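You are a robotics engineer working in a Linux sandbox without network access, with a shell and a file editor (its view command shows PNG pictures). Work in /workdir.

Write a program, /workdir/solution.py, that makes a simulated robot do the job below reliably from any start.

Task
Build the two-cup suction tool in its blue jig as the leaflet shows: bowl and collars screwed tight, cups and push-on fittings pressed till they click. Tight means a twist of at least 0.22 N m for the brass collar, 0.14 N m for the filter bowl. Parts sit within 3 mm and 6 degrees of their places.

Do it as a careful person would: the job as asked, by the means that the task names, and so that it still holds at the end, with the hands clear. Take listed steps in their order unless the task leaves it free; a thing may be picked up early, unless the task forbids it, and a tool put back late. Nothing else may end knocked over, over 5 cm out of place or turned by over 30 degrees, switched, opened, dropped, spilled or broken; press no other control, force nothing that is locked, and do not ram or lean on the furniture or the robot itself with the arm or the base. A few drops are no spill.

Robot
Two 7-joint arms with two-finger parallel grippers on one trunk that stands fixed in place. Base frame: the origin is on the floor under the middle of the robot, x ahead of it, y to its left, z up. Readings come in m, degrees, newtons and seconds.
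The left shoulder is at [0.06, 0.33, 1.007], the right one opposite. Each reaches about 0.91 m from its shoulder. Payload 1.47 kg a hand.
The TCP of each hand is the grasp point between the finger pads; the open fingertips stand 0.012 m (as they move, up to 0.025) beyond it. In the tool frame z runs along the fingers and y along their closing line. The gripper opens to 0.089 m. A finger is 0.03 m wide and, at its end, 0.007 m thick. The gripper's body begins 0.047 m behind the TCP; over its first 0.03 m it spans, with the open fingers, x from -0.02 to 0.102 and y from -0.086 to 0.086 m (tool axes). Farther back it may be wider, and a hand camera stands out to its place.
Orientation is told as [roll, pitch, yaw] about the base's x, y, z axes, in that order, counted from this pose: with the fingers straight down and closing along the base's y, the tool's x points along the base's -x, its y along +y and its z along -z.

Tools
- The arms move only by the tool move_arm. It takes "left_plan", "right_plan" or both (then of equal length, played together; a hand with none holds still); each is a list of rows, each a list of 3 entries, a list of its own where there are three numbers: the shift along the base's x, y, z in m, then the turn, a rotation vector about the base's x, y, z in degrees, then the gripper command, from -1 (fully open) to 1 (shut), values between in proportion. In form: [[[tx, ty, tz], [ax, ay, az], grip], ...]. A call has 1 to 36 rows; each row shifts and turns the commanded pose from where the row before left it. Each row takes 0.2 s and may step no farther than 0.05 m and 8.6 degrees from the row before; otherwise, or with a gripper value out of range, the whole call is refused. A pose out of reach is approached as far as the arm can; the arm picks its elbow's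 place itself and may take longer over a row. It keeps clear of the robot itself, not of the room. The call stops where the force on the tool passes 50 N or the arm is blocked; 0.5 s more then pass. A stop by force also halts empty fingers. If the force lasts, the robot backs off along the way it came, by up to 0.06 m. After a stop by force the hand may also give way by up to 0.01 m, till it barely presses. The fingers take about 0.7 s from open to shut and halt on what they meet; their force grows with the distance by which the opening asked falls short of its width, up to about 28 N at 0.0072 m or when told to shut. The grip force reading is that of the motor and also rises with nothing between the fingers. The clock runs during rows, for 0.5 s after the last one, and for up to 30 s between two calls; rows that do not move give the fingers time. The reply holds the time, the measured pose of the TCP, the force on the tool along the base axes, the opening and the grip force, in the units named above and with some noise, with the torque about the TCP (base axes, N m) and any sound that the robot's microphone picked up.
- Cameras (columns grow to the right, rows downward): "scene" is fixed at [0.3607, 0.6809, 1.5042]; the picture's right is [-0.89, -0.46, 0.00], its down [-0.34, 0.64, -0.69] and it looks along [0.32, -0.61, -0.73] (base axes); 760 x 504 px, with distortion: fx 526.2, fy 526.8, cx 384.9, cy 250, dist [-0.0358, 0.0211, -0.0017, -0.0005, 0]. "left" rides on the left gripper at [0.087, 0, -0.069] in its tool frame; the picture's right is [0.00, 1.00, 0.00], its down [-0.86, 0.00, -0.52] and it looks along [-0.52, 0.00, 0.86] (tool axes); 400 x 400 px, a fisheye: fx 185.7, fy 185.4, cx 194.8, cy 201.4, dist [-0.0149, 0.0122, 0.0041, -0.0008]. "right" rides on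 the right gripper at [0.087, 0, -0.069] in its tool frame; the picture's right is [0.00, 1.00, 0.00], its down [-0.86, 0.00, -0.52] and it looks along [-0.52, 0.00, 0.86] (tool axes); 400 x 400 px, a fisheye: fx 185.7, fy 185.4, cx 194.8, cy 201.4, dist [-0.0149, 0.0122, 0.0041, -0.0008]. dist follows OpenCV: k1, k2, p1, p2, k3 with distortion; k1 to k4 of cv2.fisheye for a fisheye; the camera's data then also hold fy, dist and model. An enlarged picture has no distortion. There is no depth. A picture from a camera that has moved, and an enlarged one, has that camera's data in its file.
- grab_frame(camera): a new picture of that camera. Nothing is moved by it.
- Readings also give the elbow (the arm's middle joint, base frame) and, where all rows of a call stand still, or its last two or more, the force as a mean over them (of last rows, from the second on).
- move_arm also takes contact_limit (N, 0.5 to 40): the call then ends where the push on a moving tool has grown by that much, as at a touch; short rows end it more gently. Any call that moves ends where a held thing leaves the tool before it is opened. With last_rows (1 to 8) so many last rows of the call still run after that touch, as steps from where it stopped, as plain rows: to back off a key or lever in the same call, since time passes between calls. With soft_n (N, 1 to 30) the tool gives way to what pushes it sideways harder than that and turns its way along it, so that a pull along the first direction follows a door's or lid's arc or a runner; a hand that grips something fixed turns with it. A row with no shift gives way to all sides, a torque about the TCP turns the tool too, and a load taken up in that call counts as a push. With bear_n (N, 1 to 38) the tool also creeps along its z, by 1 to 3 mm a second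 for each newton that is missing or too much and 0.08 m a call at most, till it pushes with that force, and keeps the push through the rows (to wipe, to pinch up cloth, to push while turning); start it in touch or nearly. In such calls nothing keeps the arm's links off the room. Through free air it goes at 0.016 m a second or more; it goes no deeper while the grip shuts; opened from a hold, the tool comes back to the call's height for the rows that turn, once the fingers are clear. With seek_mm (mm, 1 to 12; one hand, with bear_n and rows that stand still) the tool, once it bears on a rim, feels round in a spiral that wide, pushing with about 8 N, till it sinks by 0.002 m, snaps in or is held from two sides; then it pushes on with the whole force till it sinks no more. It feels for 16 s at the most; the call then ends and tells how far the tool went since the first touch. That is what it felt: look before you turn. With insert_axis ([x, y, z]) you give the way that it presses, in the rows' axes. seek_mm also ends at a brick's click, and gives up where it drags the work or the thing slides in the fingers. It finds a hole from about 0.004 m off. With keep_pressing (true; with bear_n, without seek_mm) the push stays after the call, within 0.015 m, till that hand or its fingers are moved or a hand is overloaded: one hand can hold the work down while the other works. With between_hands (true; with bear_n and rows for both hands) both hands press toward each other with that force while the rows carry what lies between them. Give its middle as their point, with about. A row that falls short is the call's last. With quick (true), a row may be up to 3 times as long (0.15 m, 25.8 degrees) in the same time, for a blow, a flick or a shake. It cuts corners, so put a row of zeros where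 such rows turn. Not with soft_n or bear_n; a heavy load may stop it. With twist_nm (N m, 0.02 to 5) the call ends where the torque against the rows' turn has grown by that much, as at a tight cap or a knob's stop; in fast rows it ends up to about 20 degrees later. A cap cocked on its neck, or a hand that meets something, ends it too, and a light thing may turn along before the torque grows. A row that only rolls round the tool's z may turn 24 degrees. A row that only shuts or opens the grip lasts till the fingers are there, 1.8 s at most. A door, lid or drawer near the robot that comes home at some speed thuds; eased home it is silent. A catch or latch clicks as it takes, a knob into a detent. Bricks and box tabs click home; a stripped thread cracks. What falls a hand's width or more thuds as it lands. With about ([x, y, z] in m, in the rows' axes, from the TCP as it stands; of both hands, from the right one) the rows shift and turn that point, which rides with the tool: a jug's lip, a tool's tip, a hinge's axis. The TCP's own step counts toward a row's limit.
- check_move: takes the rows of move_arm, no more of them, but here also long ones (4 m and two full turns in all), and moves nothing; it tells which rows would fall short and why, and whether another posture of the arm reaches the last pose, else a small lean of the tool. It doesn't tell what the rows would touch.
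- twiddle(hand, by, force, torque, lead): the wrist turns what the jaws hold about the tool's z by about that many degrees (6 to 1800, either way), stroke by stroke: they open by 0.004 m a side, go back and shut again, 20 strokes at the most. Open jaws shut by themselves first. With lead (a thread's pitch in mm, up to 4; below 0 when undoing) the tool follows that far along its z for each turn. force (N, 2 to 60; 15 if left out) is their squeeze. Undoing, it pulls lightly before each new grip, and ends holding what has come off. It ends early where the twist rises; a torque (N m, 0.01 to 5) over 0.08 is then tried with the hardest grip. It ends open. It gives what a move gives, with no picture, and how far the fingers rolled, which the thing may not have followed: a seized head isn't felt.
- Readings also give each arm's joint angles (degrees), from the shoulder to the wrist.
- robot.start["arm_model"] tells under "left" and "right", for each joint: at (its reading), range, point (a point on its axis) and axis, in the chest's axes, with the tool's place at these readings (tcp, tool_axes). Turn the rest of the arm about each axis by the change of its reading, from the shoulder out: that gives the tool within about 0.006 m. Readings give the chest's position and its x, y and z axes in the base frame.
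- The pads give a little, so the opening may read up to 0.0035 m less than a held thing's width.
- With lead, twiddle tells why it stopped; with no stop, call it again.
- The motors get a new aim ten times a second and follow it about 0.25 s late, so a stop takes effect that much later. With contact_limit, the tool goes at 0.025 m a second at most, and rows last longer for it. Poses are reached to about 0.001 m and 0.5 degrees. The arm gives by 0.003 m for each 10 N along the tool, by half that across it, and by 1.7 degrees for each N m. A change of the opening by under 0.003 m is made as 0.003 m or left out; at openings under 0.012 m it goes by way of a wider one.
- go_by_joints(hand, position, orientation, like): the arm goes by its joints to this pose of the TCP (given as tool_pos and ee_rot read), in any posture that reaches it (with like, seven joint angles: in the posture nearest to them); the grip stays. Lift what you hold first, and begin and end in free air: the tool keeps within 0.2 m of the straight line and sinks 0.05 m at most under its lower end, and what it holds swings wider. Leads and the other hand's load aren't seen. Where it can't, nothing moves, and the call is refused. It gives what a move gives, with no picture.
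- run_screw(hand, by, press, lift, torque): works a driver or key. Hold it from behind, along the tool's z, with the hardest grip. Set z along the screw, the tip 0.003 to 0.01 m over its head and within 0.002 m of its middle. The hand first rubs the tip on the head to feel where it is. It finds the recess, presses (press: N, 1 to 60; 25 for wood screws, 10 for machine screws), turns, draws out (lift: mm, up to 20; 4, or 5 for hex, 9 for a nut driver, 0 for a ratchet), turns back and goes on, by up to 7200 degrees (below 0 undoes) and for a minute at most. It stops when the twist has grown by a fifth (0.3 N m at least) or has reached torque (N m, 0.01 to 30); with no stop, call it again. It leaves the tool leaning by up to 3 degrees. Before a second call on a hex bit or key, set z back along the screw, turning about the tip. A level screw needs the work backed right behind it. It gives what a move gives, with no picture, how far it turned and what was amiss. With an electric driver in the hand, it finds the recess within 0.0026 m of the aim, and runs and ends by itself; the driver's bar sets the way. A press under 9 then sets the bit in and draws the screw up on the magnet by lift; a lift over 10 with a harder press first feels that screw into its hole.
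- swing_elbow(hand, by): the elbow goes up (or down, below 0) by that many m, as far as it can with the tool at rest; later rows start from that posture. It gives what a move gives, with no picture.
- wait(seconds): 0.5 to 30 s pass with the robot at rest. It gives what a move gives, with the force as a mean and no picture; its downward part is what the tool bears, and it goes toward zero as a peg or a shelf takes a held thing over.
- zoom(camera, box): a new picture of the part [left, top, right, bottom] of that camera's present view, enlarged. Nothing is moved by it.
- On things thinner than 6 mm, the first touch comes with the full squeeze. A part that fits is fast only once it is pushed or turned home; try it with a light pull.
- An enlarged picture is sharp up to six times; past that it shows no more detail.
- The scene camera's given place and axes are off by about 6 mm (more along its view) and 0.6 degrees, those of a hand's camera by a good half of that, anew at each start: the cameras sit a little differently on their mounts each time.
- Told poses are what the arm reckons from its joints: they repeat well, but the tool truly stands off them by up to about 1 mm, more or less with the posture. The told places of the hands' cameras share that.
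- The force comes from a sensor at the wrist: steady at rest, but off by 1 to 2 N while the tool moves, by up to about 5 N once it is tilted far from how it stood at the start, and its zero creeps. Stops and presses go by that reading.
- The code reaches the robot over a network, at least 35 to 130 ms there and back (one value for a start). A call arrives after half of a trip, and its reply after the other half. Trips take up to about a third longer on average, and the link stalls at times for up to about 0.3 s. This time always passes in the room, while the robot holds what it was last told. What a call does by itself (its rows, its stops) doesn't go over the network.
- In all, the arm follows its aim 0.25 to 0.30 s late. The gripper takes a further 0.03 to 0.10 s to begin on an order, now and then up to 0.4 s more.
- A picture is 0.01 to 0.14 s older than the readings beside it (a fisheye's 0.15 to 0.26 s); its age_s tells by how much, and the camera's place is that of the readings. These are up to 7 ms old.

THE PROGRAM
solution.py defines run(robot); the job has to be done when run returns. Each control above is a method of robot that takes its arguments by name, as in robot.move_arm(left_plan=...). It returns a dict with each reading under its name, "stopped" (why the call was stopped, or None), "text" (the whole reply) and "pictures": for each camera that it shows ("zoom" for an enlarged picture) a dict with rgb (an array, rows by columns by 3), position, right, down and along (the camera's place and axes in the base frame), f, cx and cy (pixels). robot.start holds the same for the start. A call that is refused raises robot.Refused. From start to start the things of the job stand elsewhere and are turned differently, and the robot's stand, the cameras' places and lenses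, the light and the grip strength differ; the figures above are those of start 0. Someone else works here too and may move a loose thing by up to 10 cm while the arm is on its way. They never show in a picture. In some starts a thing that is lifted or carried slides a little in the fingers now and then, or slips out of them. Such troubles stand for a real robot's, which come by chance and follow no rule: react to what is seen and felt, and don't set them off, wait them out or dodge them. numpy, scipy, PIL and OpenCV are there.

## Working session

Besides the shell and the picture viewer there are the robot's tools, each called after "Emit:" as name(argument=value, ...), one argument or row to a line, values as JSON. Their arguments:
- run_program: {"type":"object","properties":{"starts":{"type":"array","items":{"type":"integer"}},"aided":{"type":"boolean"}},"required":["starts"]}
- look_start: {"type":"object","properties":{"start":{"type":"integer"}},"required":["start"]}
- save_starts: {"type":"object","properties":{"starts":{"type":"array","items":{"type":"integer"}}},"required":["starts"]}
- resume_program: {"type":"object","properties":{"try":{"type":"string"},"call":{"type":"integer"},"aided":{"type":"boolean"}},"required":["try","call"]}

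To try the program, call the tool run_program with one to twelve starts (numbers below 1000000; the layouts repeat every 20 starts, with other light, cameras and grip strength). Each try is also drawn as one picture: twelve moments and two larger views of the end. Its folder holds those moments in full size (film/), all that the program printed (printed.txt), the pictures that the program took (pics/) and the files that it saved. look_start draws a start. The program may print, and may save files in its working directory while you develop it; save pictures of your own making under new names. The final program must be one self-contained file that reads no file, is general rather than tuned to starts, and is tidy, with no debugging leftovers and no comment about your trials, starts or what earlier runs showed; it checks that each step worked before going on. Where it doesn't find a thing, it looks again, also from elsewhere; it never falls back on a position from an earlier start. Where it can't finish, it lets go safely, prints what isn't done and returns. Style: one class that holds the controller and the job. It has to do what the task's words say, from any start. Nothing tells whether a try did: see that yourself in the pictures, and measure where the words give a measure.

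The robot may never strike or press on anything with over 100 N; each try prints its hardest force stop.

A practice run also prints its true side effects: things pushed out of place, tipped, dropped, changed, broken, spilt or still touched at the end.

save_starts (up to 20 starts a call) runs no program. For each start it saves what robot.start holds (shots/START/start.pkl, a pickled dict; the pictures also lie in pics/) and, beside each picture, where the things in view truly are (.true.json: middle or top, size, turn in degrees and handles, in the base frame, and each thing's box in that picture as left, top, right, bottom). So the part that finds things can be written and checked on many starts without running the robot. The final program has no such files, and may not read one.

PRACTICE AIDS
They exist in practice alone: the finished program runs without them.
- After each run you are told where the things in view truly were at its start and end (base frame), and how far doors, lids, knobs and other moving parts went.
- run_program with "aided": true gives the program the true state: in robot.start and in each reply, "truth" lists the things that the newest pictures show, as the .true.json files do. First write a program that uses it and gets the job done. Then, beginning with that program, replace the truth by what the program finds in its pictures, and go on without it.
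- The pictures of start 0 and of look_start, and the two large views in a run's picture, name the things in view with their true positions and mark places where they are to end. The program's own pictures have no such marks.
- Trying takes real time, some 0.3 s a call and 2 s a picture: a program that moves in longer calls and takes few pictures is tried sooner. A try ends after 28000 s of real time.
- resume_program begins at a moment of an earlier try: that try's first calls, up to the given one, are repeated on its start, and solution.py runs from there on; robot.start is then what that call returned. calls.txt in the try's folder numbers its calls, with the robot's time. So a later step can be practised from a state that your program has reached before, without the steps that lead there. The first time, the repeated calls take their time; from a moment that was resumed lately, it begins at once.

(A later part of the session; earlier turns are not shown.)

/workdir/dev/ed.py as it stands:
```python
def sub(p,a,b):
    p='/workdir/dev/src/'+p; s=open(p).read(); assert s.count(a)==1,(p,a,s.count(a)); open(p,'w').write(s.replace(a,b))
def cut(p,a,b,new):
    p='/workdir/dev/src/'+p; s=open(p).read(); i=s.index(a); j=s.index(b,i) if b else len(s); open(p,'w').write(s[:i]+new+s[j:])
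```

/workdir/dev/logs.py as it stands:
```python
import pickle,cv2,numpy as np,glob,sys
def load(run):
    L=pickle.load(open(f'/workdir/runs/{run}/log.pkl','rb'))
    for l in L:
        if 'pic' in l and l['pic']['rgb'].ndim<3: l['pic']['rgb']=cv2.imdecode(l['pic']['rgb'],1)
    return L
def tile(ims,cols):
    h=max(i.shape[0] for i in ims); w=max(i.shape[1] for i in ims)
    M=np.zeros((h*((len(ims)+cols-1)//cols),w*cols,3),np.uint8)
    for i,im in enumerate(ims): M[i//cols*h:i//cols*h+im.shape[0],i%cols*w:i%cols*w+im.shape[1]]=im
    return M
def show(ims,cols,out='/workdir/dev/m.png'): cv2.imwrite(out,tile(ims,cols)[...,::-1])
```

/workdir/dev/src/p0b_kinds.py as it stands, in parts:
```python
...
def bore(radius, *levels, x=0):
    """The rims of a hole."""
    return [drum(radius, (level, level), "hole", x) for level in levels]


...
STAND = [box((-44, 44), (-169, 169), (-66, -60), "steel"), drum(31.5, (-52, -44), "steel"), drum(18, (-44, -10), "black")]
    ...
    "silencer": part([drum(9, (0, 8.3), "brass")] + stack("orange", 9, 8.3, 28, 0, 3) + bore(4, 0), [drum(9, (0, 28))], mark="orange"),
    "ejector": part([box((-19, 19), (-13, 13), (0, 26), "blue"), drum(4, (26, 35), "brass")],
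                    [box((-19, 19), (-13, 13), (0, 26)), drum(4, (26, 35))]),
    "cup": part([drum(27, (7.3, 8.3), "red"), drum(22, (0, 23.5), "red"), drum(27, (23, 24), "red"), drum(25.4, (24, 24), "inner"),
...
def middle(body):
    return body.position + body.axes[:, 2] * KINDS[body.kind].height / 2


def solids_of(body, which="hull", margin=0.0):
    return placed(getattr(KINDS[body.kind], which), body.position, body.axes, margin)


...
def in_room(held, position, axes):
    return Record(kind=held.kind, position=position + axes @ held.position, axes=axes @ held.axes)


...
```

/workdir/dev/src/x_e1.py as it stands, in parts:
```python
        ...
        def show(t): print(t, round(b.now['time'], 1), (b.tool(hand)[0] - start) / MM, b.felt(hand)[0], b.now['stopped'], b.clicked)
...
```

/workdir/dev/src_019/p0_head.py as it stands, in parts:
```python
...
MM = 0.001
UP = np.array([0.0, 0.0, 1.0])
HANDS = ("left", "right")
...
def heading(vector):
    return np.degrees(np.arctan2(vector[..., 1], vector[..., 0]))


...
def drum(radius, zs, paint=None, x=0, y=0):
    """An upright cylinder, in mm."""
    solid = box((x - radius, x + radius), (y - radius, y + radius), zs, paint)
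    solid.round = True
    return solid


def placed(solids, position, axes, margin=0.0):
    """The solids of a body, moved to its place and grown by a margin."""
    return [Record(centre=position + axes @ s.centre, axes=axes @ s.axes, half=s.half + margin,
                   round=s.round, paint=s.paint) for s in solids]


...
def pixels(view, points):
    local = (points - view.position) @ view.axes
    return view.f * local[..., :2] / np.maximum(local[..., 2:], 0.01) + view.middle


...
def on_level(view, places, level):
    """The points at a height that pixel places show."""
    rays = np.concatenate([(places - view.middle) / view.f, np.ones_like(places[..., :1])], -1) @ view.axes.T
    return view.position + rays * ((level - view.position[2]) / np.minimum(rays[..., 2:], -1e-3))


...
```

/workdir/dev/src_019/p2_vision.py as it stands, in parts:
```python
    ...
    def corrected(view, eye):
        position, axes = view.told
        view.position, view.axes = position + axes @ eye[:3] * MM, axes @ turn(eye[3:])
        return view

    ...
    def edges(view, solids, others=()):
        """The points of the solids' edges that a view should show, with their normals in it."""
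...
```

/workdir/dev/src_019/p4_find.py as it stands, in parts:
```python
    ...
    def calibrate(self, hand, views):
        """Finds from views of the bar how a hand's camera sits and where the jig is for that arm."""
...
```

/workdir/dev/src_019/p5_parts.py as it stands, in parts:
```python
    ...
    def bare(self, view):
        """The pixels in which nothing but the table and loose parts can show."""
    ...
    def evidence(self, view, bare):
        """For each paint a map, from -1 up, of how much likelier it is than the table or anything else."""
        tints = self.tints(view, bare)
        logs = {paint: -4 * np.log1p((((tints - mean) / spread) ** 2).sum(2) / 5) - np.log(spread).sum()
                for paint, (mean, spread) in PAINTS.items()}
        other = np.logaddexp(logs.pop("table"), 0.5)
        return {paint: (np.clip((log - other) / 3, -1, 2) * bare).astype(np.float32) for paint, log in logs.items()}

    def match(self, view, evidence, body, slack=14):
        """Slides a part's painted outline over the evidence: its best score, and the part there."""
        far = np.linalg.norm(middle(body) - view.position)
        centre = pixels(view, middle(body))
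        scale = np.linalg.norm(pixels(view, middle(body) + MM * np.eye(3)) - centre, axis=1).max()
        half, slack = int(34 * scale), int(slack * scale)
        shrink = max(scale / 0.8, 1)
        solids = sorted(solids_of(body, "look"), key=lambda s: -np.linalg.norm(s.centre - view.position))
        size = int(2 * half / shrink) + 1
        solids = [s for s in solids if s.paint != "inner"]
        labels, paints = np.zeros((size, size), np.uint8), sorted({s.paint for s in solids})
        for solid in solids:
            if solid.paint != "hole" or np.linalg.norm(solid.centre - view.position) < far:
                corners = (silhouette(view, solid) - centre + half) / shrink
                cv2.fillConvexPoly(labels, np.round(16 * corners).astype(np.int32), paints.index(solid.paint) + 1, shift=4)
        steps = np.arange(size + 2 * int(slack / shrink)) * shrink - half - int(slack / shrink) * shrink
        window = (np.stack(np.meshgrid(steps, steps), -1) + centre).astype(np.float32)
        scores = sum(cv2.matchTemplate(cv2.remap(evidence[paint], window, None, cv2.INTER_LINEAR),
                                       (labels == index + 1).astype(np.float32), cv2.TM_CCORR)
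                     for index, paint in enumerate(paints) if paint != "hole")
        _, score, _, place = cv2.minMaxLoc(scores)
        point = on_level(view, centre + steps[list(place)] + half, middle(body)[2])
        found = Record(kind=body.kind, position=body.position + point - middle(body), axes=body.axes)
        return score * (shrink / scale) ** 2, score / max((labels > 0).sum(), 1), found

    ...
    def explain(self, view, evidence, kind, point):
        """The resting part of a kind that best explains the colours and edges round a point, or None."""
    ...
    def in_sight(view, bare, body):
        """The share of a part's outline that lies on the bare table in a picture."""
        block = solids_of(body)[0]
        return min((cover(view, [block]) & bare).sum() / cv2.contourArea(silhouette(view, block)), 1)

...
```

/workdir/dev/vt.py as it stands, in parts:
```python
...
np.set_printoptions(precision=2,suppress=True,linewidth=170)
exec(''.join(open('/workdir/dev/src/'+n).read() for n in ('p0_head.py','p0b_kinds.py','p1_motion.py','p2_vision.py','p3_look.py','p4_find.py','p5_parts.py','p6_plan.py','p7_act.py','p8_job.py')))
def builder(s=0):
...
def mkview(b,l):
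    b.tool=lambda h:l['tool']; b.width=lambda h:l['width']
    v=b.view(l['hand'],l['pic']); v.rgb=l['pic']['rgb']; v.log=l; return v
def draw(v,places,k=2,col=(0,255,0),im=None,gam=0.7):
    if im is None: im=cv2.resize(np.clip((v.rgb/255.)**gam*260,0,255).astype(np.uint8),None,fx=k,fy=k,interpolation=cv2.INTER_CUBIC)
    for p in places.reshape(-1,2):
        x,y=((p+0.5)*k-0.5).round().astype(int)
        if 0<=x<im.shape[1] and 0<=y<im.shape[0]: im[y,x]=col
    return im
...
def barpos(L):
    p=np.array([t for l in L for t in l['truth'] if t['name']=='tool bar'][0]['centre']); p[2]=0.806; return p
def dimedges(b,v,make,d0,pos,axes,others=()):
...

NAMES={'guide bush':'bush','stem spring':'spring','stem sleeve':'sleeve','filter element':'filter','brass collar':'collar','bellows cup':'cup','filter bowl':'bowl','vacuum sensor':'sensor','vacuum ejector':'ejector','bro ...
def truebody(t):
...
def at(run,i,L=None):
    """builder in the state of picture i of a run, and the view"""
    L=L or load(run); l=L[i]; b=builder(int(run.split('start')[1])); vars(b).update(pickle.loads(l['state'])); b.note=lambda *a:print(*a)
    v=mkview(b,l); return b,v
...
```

View /workdir/dev/m.png

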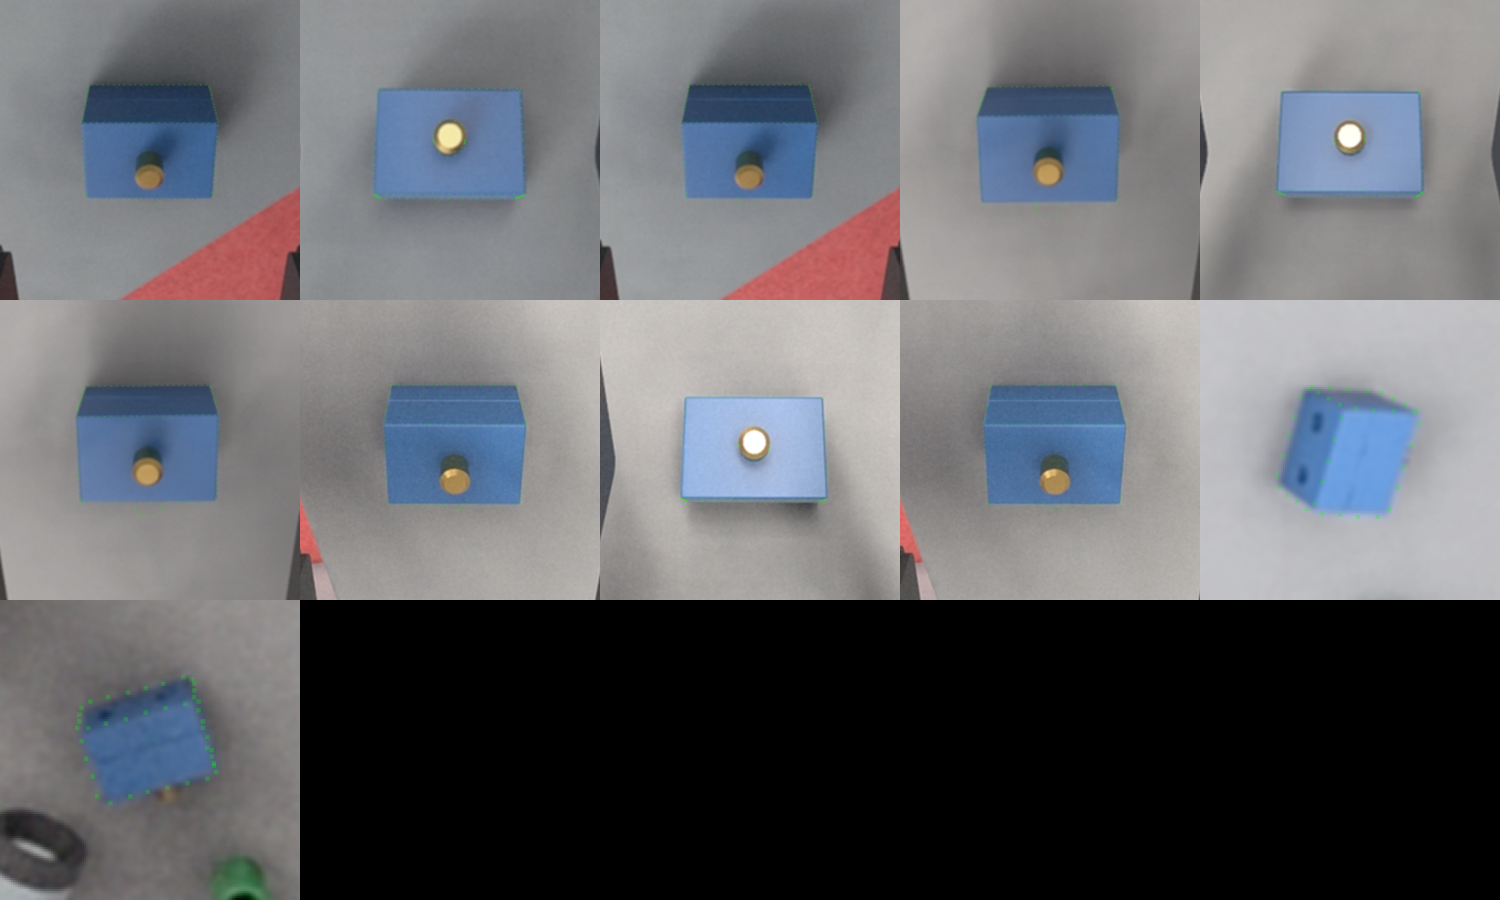

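```bash
cd /workdir/dev; python3 - <<'E'
from ed import *
sub('p5_parts.py','''        scale = np.linalg.norm(pixels(view, middle(body) + MM * np.eye(3)) - centre, axis=1).max()
''','''        scale = np.linalg.norm(pixels(view, on_level(view, centre, self.table.z + 0.012) + MM * np.eye(3)) - centre, axis=1).max()
''')
sub('p0b_kinds.py','''drum(4, (26, 35), "brass")],
''','''drum(4, (26, 35), "brass")] + bore(3, 0, x=-10) + bore(3, 0, x=10),
''')
E
OMP_NUM_THREADS=1 python3 t26.py 2>&1 | awk '/^026/{print;n=0;next} {n++; if(n==1||n==5) print}'
cat > t27.py <<'E'
from vt import *
# all ejector readings in the runs
bad=n=0; M=[]
for run in sys.argv[1:]:
    L=load(run)
    for i,l in enumerate(L):
        if l['tag'] not in ('pick','look_at'): continue
        T=[t for t in l['truth'] if 'ejector' in t['name'] and t['centre'][2]<0.765]
        if not T: continue
        b,v=at(run,i,L); bare=b.bare(v); t=T[0]; c=np.array(t['centre']); px=pixels(v,c)
        if bare.mean()<0.08 or (px<30).any() or (px>np.array(bare.shape[::-1])-30).any(): continue
        far = on_level(v, np.argwhere(bare).mean(0)[::-1], b.table.z) - v.position
        v.scale = v.f * MM / (far @ v.axes[:, 2]); ev=b.evidence(v,bare)
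        best=b.explain(v,ev,'ejector',c*(1,1,0)+b.table.z*UP)
        if best is None or best.quality*b.in_sight(v,bare,best)**2<0.3: continue
        n+=1; e=(middle(best)-c)/MM
        if np.linalg.norm(e)>3.5: bad+=1; print(run,i,l['tag'],t['tilt'],e.round(1),best.axes[2].round(),round(best.quality,2),round(v.scale,2))
print(n,bad)
E
(OMP_NUM_THREADS=1 python3 t27.py 026_start{0,1,3,4,6,7} > /tmp/a.txt 2>&1 &) ; OMP_NUM_THREADS=1 python3 t27.py 026_start{8,9,11,12,14,15}; sleep 20; cat /tmp/a.txt
```

```text
026_start6 47 pick [0.44 0.1  0.76] 0 -40.0 2.41
    [0. 0. 1.] 1748 1735 0.98 0.96 278 merit 2100 [ 1.1 -0.6  0.5]
    [0. 1. 0.] 1620 1741 1.0 0.8 279 merit 1884 [-2.3  2.3 -4. ]
026_start6 48 pick [0.44 0.1  0.76] 0 -40.0 2.0
    [0. 0. 1.] 1708 1807 1.4 0.83 271 merit 1981 [ 1.4 -0.8  0.5]
    [0. 1. 0.] 1530 1676 1.22 0.73 290 merit 1725 [ 4.8 -3.4 -4. ]
026_start6 49 pick [0.44 0.1  0.76] 0 -40.0 2.41
    [0. 0. 1.] 1763 1801 1.11 0.96 278 merit 2157 [ 1.  -0.5  0.5]
    [0. 1. 0.] 1631 1734 1.02 0.84 280 merit 1931 [-2.4  2.4 -4. ]
026_start11 48 pick [ 0.55 -0.03  0.76] 0 -60.0 2.35
    [0. 0. 1.] 2047 2030 1.32 0.95 275 merit 2367 [ 0.8 -0.5  0.5]
    [0. 1. 0.] 1897 1967 1.25 0.79 277 merit 2092 [-1.5  3.4 -4. ]
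026_start11 49 pick [ 0.55 -0.03  0.76] 0 -60.0 2.11
    [0. 0. 1.] 1067 1069 0.82 0.81 269 merit 1221 [ 0.9 -1.6  0.5]
    [0. 1. 0.] 1013 1005 0.72 0.61 286 merit 873 [ 3.3 -5.5 -4. ]
026_start11 50 pick [ 0.55 -0.03  0.76] 0 -60.0 2.35
    [0. 0. 1.] 2051 2063 1.33 0.95 273 merit 2398 [ 1.  -0.4  0.5]
    [0. 1. 0.] 1897 1964 1.22 0.81 276 merit 2114 [-1.2  3.5 -4. ]
026_start14 46 pick [0.44 0.   0.76] 0 -100.0 2.8
    [0. 0. 1.] 1753 1833 1.16 0.95 276 merit 2182 [1.1 0.  0.5]
    [0. 1. 0.] 1629 1712 1.07 0.86 270 merit 1926 [ 0.3 -4.4 -4. ]
026_start14 47 pick [0.44 0.   0.76] 0 -100.0 2.62
    [0. 0. 1.] 622 613 0.48 0.89 273 merit 870 [1.  0.  0.5]
    [0. 1. 0.] 538 600 0.45 0.65 282 merit 535 [ 2.   4.6 -4. ]
026_start14 48 pick [0.44 0.   0.76] 0 -100.0 2.8
    [0. 0. 1.] 1846 1939 1.2 0.95 279 merit 2294 [ 1.  -0.   0.5]
    [0. 1. 0.] 1687 1813 1.11 0.86 273 merit 2032 [ 0.3 -4.5 -4. ]
026_start1 11 look_at [0.53 0.3  0.75] 90 -67.0 0.85
    [0. 0. 1.] 1799 1823 1.1 0.59 359 merit 1630 [-0.5  2.6  4.5]
    [0. 1. 0.] 2022 2073 1.25 0.89 425 merit 2478 [ 1.2 -1.8  0. ]
026_start3 21 look_at [ 0.65 -0.15  0.75] 90 -108.0 0.76
    [0. 0. 1.] 1712 1708 1.14 0.66 378 merit 1625 [1.9 4.3 4.5]
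    [0. 1. 0.] 1885 1889 1.22 0.71 432 merit 1916 [ 0.2 -0.2  0. ]
026_start11 23 look_at 90 [ 1.6 -9.7  0. ] [0. 1. 0.] 0.79 0.84
026_start12 48 look_at 0 [ 4.  -2.2 -4. ] [0. 1. 0.] 0.79 0.82
51 2
026_start1 49 look_at 90 [-3.3 -1.7  0. ] [0. 1. 0.] 0.96 0.92
026_start1 50 look_at 90 [-3.7  0.4  0. ] [0. 1. 0.] 0.9 0.87
026_start1 54 look_at 90 [-3.4  1.2  0. ] [0. 1. 0.] 0.92 0.75
026_start1 67 look_at 90 [-3.7 -0.1  0. ] [0. 1. 0.] 0.9 0.87
026_start1 71 look_at 90 [-3.5  1.2  0. ] [0. 1. 0.] 0.91 0.75
026_start1 84 look_at 90 [-3.8 -0.2  0. ] [0. 1. 0.] 0.92 0.87
026_start1 88 look_at 90 [-3.8  1.1  0. ] [0. 1. 0.] 0.92 0.75
026_start1 100 look_at 90 [-3.2 -1.6  0. ] [0. 1. 0.] 0.96 0.92
026_start1 101 look_at 90 [-3.8  0.1  0. ] [0. 1. 0.] 0.94 0.87
026_start1 105 look_at 90 [-3.5  1.3 -0. ] [0. 1. 0.] 0.89 0.75
026_start1 118 look_at 90 [-3.6 -0.   0. ] [0. 1. 0.] 0.92 0.87
026_start1 122 look_at 90 [-3.5  1.3  0. ] [0. 1. 0.] 0.91 0.75
026_start3 21 look_at 90 [3.5 8.3 0. ] [0. 1. 0.] 0.79 0.76
026_start6 21 look_at 90 [ 6.1 -6.6  0. ] [0. 1. 0.] 0.76 0.74
78 14
```

```bash
cd /workdir/dev; grep -vE "turn|MISFIND" ../runs/026_start1/notes.txt | cut -c1-170 | sed -n 1,40p
```

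```text
69 106 advance filter 15
69 106 move left silencer [  0.77    0.197   0.769 224.875  10.   ] [ 0.489 -0.009  0.769 40.    10.   ] 8.082
84 141 load silencer [-0.955  0.959 -0.034  0.    -0.157  0.   ] 0.28
84 141 inhand 26 [-2.  -0.1 -0.1] 1
89 149 advance filter 15
89 149 move left filter [  0.652   0.343   0.775 240.      0.   ] [  0.681   0.201   0.85  240.      0.   ] 0.113
102 172 load filter [ 0.49   2.183 -0.422  0.     0.256  0.   ] 0.829
102 172 inhand 28 [-1.1 -0.3  0.4] 0
102 172 bar 534 [ 1.653 -0.231 -0.13   0.     0.     0.   ] 0.929
102 172 barerr [2.5 0.4]
109 181 sink False 13.499 [-0.2    0.7    0.398]
110 182 bear [-0.7  0.4 -0.8] [-0.9    0.6    2.399]
111 182 bear [-0.7  0.5 -0.9] [-2.2    0.8    5.399]
112 183 bear [-0.8  0.5 -0.9] [-3.7    1.1    8.099]
113 184 bear [-2.3  1.4 -6. ] [ 1.5  0.4 -0.1]
116 188 sink True 0.099 [-1.5    0.7    3.699]
119 190 inspect filter 0.758 0.879
119 190 advance filter 14
119 190 advance bowl 14
119 190 move left bowl [  0.767   0.129   0.769 118.005  10.   ] [ 0.489  0.081  0.769 40.    10.   ] 9.301
123 200 advance bowl 14
123 200 move left bowl [  0.764   0.126   0.768 207.755  10.   ] [ 0.563  0.216  0.768 80.    10.   ] 10.056
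134 221 load bowl [-1.189  1.111  0.232  0.     0.022  0.   ] 0.36
134 221 inhand 32 [-1.3 -0.1 -0. ] 1
139 230 advance bowl 14
139 230 move left bowl [  0.549   0.219   0.77  169.918  45.   ] [  0.5     0.085   0.776 200.    -45.   ] 2.025
150 252 load bowl [ 0.638  1.845 -0.638  0.     0.326  0.   ] 0.928
150 252 inhand 34 [-0.5 -0.3  0.7] 1
155 261 advance bowl 14
155 261 move left bowl [  0.488   0.08    0.789 275.481   0.   ] [  0.682   0.2     0.862 270.     -0.   ] 0.021
168 280 load bowl [-2.749  1.276  0.04   0.    -0.561  0.   ] 0.328
168 280 inhand 36 [-1.3  0.2  0.5] 0
168 280 bar 387 [-0.198  1.308  0.016  0.     0.     0.   ] 0.899
168 280 barerr [2.3 1.7]
174 289 sink False 2.2 [ 0.3 -0.3  0.6]
175 290 bear [ 0.1 -0.1  0. ] [-0.9   -0.4    3.699]
176 290 bear [-0.1  0.   0.1] [ 0.099 -0.6    5.101]
177 291 bear [ 0.  -0.1  0.1] [-0.801 -0.5    7.701]
178 292 bear [-0.1 -0.1  0.1] [-0.701  0.2    9.702]
179 293 bear [-0.1 -0.1  0.1] [-0.801 -0.3   11.903]
```

```bash
cd /workdir/dev; grep -vE "turn|MISFIND" ../runs/026_start1/notes.txt | cut -c1-170 | sed -n 41,56p; for s in 0 1 3 4 6 7 8 9 11 12 14 15; do echo $s $(grep barerr ../runs/026_start$s/notes.txt | cut -d' ' -f4- | tr -d '\n' | sed 's/  */ /g' | cut -c1-330); done; cat > t28.py <<'E'
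from vt import *
run='026_start1'; L=load(run); ims=[]
for i in (26,32,36,37,38,39):
    b,v=at(run,i,L); h=v.hand; im=None
    print(i,L[i]['tag'],b.arms[h].eye,[ (t['centre'],t['tilt']) for t in v.log['truth'] if t['name'] in('filter bowl','tool bar')])
    if b.arms[h].load is not None: im=draw(v,pixels(v,b.edges(v,solids_of(in_room(b.arms[h].load,*v.tool),'look')).points),k=1)
    im=draw(v,pixels(v,b.edges(v,solids_of(b.jig,'look')).points),k=1,im=im,col=(255,0,0)); ims.append(cv2.resize(im,(500,500),interpolation=cv2.INTER_AREA))
show(ims,3)
E
OMP_NUM_THREADS=1 python3 t28.py
```

```text
183 297 inspect bowl 0.193 0.29
186 305 inspect bowl 0.244 -1.646
189 312 inspect bowl 0.174 0.541
189 312 TROUBLE the bowl is not on its pin
189 312 advance bowl 13
189 312 HUNT bowl [0.682 0.202 0.813]
258 423 HUNTED [([0.685, 0.199, 0.836], 6)]
258 423 TROUBLE no loose bowl is to be seen
258 423 advance bowl 13
258 423 HUNT bowl [0.682 0.202 0.813]
330 543 HUNTED [([0.685, 0.199, 0.836], 6)]
330 543 TROUBLE no loose bowl is to be seen
330 543 advance bowl 13
330 543 HUNT bowl [0.682 0.202 0.813]
402 664 HUNTED [([0.685, 0.199, 0.836], 6)]
402 664 TROUBLE no loose bowl is to be seen
0 [0.5 1.1][0.3 0.8][0.6 1.1][0.3 1.5][0.6 1.7][0.3 1.8][0.2 1.6]
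1 [2.5 0.4][2.3 1.7]
3 [-0.4 1.3][-0.5 1.5][-0.5 1.6][0. 1.][0.3 1. ][0. 0.8][0.7 0.9][0.3 0.9][0.2 0.8][ 0.7 -0. ][0.2 1.3][ 1.4 -0.6][-0.5 1.1][0.3 2. ][0.2 1.1][0.4 1.1][0.3 0.9][ 1. -1.7][ 0.2 -1.4][ 0.2 -1.3][ 0.2 -1.4][-0.1 0.4][-0.4 0.3]
4 [-0.2 -0.7][-0.2 -0.8][-0.1 -0.3][ 0.5 -0.4][-0.1 -1.4][-0.9 1.2][-0.5 1.1][-0.1 -1.1][ 0.2 -0.8][-0.6 1.2][ 0.3 -0.8][ 0.2 -0.9][-0.3 1.5][-0.4 -0.3][-0.4 1.4][-0. -1.1][-0.5 -0.6][0.3 1.4][-0.3 0.5][ 0.4 -1.3][ 0.3 -1.6][ 0.6 -1.2][-0.1 0.8][-0.8 1. ][-0.8 0.7]
6 [0.3 1.4][0.2 1.3][0.4 0.9][ 0.2 -0.1][0.6 0.1]
7 [-0.1 0.9][0.2 0.7][0.3 1.1][-0.1 0.8][-0. 0.8][-0.2 0.9][-0. 1.][-0.1 1.1][-0. 0.9][-0.6 1. ][0.3 0.5][-0.3 0.3][-0.4 0.4][-0.4 0.6][-0.1 0.7][0.1 0.5][-0.1 0.4][-0.6 0.2][-0.6 0.5][0.3 0.3][0.2 0.5][-0.6 0.2][-1.1 0.4][-0.8 0.4]
8 [-0.8 1.2][-0.5 0.9][-0.9 0.9][-0.2 0.6][0.1 0.1][-0.1 0.6][0.6 0.5][0.3 0.3][ 0.6 -0.4][ 0.9 -0.4][-1.6 0.4][0.6 0.1][-1.2 0.8][0.4 0.5][-1.2 0.9][0.5 0.1][ 0.1 -0.4][-1.9 1.8][-1.3 1.4][-1. 1.5][-0.8 2.1][-0.8 0.7][-1.3 0.8][-0.6 -0.4][-1. -0.1]
9 [-0.6 0.9][-0.9 -0.1][0.7 0.4][-0.7 0.4][-0.5 0.2][1. 0.6][1.7 0.2][-0.1 0.4][0.2 0.3][0.5 0.4][2. 0.][1.7 0.2][0.2 0.9][2.1 1. ][1.1 1. ][0.7 1. ][-0.2 0.6][0.9 0.6][0.5 1. ][0.4 1.1][0. 1.3][0. 1.][1.6 0.8][1.3 1.2]
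11 [ 0.7 -0.4][ 0.4 -0.6][ 1.2 -0. ][1.4 0.3][1.4 0.3][1.3 0.4][1. 0.6][1.2 0.1][1. 0.3][1.3 0.5][1.6 0.3][ 0.4 -0.7][ 0.7 -0.2][0.9 0. ][ 1.1 -1. ][ 0.8 -0.7][1.3 0. ][ 0.4 -0.9][ 1.2 -0.4][-0.1 -0.7][ 0. -0.7][ 0.7 -0.4][ 0.6 -0.8]
12 [ 0.3 -0. ][ 0.4 -0.5][ 0.8 -0.8][ 0.9 -0.6][ 0.9 -0.4][-0.2 -1.1][ 0.6 -0.4][ 0.4 -0.6][ 0.8 -0.4][ 1.2 -0.7][-0. -1.1][ 1. -0.5][-0.3 -1. ][ 0.7 -0.6][ 1. -0.5][ 1.1 -0.6][-0.5 -1.3][-0.6 -0.5][ 0.9 -0.4][ 0.8 -0.8][ 0.8 -0.2][-1.1 -1.2][-0.5 -1.4][-0.9 -1.2]
14 [ 0.8 -0. ][ 1. -0.3][ 1.4 -0. ][ 1.1 -0.8][ 1.2 -1. ][ 0.8 -0.5][ 1.4 -0.8][ 0.8 -0.5][ 1.1 -0.7][-0.1 -1.1][ 1.5 -0.2][ 0.1 -0.6][ 1.2 -0.1][ 0.8 -0.3][ 1.6 -0.1][ 1.4 -0.1][0.8 0.2][-0.9 0.2][-1. -0.7][-1.1 -0.5][-1.1 -1.1][1. 0.][-0. 0.7]
15 [1. 0.2][0.9 0.6][0.9 0.8][0.5 0.9][0.9 0.5][0.7 0.4][1.5 0.8][1.2 0.6][1.1 0.3][1.1 0.3][0.8 0.8][0.6 0.3][ 0.9 -0.6][ 0.8 -1. ][ 1. -0.9]
26 put_down [-3.57 -2.5  -3.17 -0.18 -0.35 -0.05] [([0.767, 0.128, 0.757], 91), ([0.68, 0.14, 0.825], 0)]
32 put_down [-3.57 -2.5  -3.17 -0.18 -0.35 -0.05] [([0.563, 0.217, 0.826], 91), ([0.68, 0.14, 0.825], 0)]
36 sight [-3.57 -2.5  -3.17 -0.18 -0.35 -0.05] [([0.682, 0.199, 0.909], 0), ([0.68, 0.14, 0.825], 0)]
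37 inspect [-3.57 -2.5  -3.17 -0.18 -0.35 -0.05] [([0.685, 0.199, 0.836], 6), ([0.68, 0.14, 0.825], 0)]
38 inspect [-3.57 -2.5  -3.17 -0.18 -0.35 -0.05] [([0.685, 0.199, 0.836], 6), ([0.68, 0.14, 0.825], 0)]
39 inspect [-3.57 -2.5  -3.17 -0.18 -0.35 -0.05] [([0.685, 0.199, 0.836], 6), ([0.68, 0.14, 0.825], 0)]
```

View /workdir/dev/m.png

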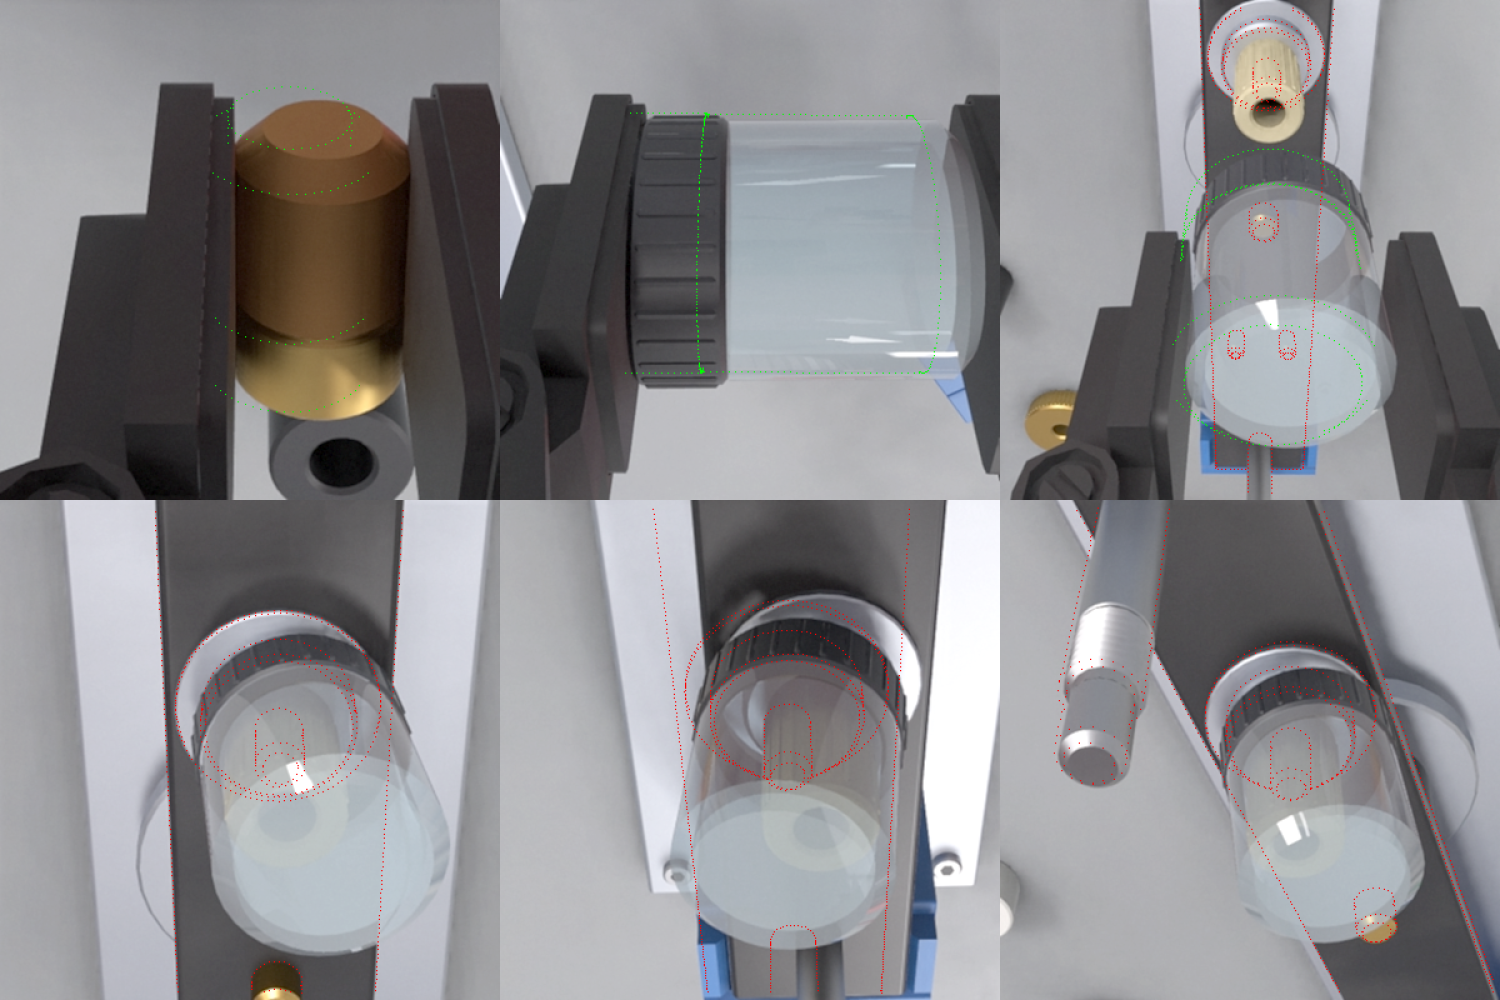

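```bash
cd /workdir/dev; cat > t29.py <<'E'
from vt import *
import re
for s in (0,1,3,4,6,7,8,9,11,12,14,15):
    run=f'026_start{s}'; L=pickle.load(open(f'/workdir/runs/{run}/log.pkl','rb')); hand={l['call']:l['hand'] for l in L}
    D={h:[] for h in HANDS}
    for line in open(f'/workdir/runs/{run}/notes.txt'):
        m=re.match(r'(\d+) \d+ load (\w+) \[(.*)\] ([\d.]+)',line)
        if m and float(m[4])>0.55: D[hand[int(m[1])]].append(np.array(m[3].split(),float))
    st=pickle.loads(L[-1]['state'])
    for h in HANDS:
        d=np.array(D[h]).reshape(-1,6); V=[l for l in L if l['tag']=='bar_views' and l['hand']==h]
        yaws=[round(heading(l['tool'][1][:,1])-90)%360 for l in V[::2]]
        print(s,h[0],st['arms'][h].eye,yaws,len(d),np.median(d[:,:3],0) if len(d) else '',d[:,:3].std(0) if len(d) else '')
E
OMP_NUM_THREADS=1 python3 t29.py
```

```text
0 l [-0.83  1.01 -4.99  0.02 -0.07 -0.07] [14, 119, 149, 304] 8 [-0.42  0.17 -0.23] [1.03 0.56 0.54]
0 r [-1.21  2.84 -1.18  0.24 -0.26  0.01] [69, 174, 224, 359] 0  
1 l [-3.57 -2.5  -3.17 -0.18 -0.35 -0.05] [17, 122, 152, 307] 2 [ 0.56  2.01 -0.53] [0.07 0.17 0.11]
1 r [ 0.03  1.72 -4.47  0.33  0.16 -0.07] [72, 177, 227, 2] 0  
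3 l [-0.8  -0.9  -0.55  0.05  0.25  0.23] [13, 117, 147, 303] 9 [-0.21 -0.71 -0.17] [0.81 0.62 0.35]
3 r [ 4.71 -2.17  1.75 -0.21 -0.14 -0.03] [71, 177, 226, 2] 4 [-0.21  0.46 -0.  ] [0.75 0.5  0.36]
4 l [-0.59 -0.57  0.78 -0.16  0.27  0.34] [10, 115, 145, 300] 10 [-0.34  0.17  0.29] [0.44 0.52 0.53]
4 r [ 3.03  0.01  3.02 -0.37 -0.4  -0.15] [66, 171, 221, 356] 5 [ 0.04 -0.96  0.39] [1.39 0.4  0.32]
6 l [ -2.31  -3.99 -12.47   0.13   0.25  -0.28] [5, 109, 139, 294] 3 [ 0.33 -0.73  0.14] [0.31 0.24 0.23]
6 r [-1.2  -2.46  3.07 -0.07  0.02 -0.16] [64, 169, 219, 354] 4 [-1.04  0.39  0.2 ] [0.15 0.67 0.36]
7 l [ 3.48  2.97 -0.5   0.08  0.16 -0.2 ] [15, 119, 149, 305] 10 [-0.26  0.15 -0.02] [0.65 0.37 0.36]
7 r [-3.37 -2.43 11.22  0.17  0.03  0.1 ] [69, 174, 224, 359] 6 [-0.45 -0.52 -0.1 ] [0.54 0.3  0.47]
8 l [ 5.88 -0.5   1.06  0.02 -0.22  0.48] [7, 112, 142, 297] 5 [ 0.72 -0.71 -0.71] [0.76 0.41 0.37]
8 r [-0.17 -3.91 -1.1  -0.37 -0.11 -0.04] [62, 167, 218, 353] 8 [-0.43  0.89  0.11] [0.58 0.34 0.4 ]
9 l [ 0.82 -0.54  2.16  0.41 -0.23 -0.23] [10, 115, 144, 300] 10 [-0.35 -0.05  0.33] [0.35 0.73 0.36]
9 r [-2.11 -2.11 -0.41  0.12  0.06  0.2 ] [66, 171, 221, 356] 4 [-0.78  0.56  0.19] [0.54 0.56 0.55]
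11 l [ 0.67  0.68  4.33  0.44 -0.39  0.03] [18, 122, 153, 307] 10 [-0.23  0.11  0.05] [0.64 0.38 0.49]
11 r [ 2.1  -1.52  2.21 -0.34 -0.22 -0.09] [72, 177, 227, 2] 4 [ 0.07 -0.09  0.2 ] [0.84 0.43 0.41]
12 l [-1.61 -0.84  4.1  -0.12  0.42  0.09] [16, 120, 151, 305] 9 [ 0.16 -0.04  0.04] [0.74 0.27 0.32]
12 r [ 1.07 -1.95 -2.63 -0.16  0.12  0.42] [67, 172, 222, 357] 5 [-0.32  0.56  0.17] [0.46 0.5  0.46]
14 l [-2.31 -1.76  6.93  0.15 -0.03 -0.  ] [12, 117, 147, 302] 11 [-0.34  0.22  0.14] [0.36 0.57 0.37]
14 r [-4.07 -2.7   0.05  0.03 -0.11  0.06] [71, 176, 226, 1] 2 [-0.15  0.57  0.33] [0.2  0.22 0.31]
15 l [ 1.35 -3.05  2.36  0.11  0.17  0.  ] [15, 121, 150, 305] 8 [-0.76 -0.91  0.29] [0.79 0.38 0.44]
15 r [ 1.83 -1.74 -3.16 -0.29 -0.2   0.3 ] [67, 172, 222, 357] 3 [-0.46  0.59  0.06] [1.45 0.5  0.14]
```

```bash
cd /workdir/dev; cat > t30.py <<'E'
from vt import *
run='026_start1'; L=load(run); h='left'
I=[i for i,l in enumerate(L) if l['tag']=='bar_views' and l['hand']==h]
b,_=at(run,I[0],L); V=[]
for i in I: V.append(mkview(b,L[i]))
of=b.fit
def fit(*a,**k):
    print('start',a[3]); r=of(*a,**k); print(r); return r
b.fit=fit; print(b.jig.position, heading(b.jig.axes[:,0]))
for k in range(2):
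    b.calibrate(h,[b.corrected(v,np.zeros(6)) for v in V]); print(b.jig.position/MM,heading(b.jig.axes[:,0]))
    if k==0:
        ims=[]
        for v in V:
            b.corrected(v,b.arms[h].eye); e=b.edges(v,solids_of(b.jig,'look'),placed(STAND,b.jig.position,b.jig.axes)); ims.append(cv2.resize(draw(v,pixels(v,e.points),k=1),(500,500),interpolation=cv2.INTER_AREA))
        show(ims,4)
E
OMP_NUM_THREADS=1 python3 t30.py
```

```text
[0.68 0.13 0.81] 0.01951376915848524
start [-1.38  7.11 -0.    0.   -0.    0.16 -4.3  -2.08 -1.55 -0.16 -0.26 -0.17 -0.12 -4.6  -0.14 -0.38  0.    0.38 -0.05  0.38 -0.17  1.07  0.26 -0.31]
(array([-1.14,  6.84, -0.  ,  0.  , -0.  , -0.03, -3.57, -2.5 , -3.17, -0.18, -0.35, -0.05,  0.05, -1.88, -1.64, -1.25,  0.58,  0.83, -0.25,  0.62,  0.63,  1.44,  0.75,
       -0.45]), np.float64(0.6397184300341296))
[679.18 138.03 806.  ] -0.007797551507618012
start [ 0.25  3.12  0.    0.    0.    0.13 -5.73 -0.8  -2.31  0.01 -0.41  0.05  0.21  0.21  0.03 -0.1  -0.41  0.19 -0.01  0.26 -0.01 -0.08 -0.08 -0.19]
(array([ 0.33,  3.12,  0.  ,  0.  ,  0.  , -0.04, -6.08, -1.55, -2.22, -0.16, -0.36, -0.01,  0.14,  0.02,  0.17, -0.06, -0.2 ,  0.28, -0.13,  0.13, -0.15,  0.05,  0.08,
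       -0.41]), np.float64(0.8483170004260758))
[679.51 141.15 806.  ] -0.052096562431008756
```

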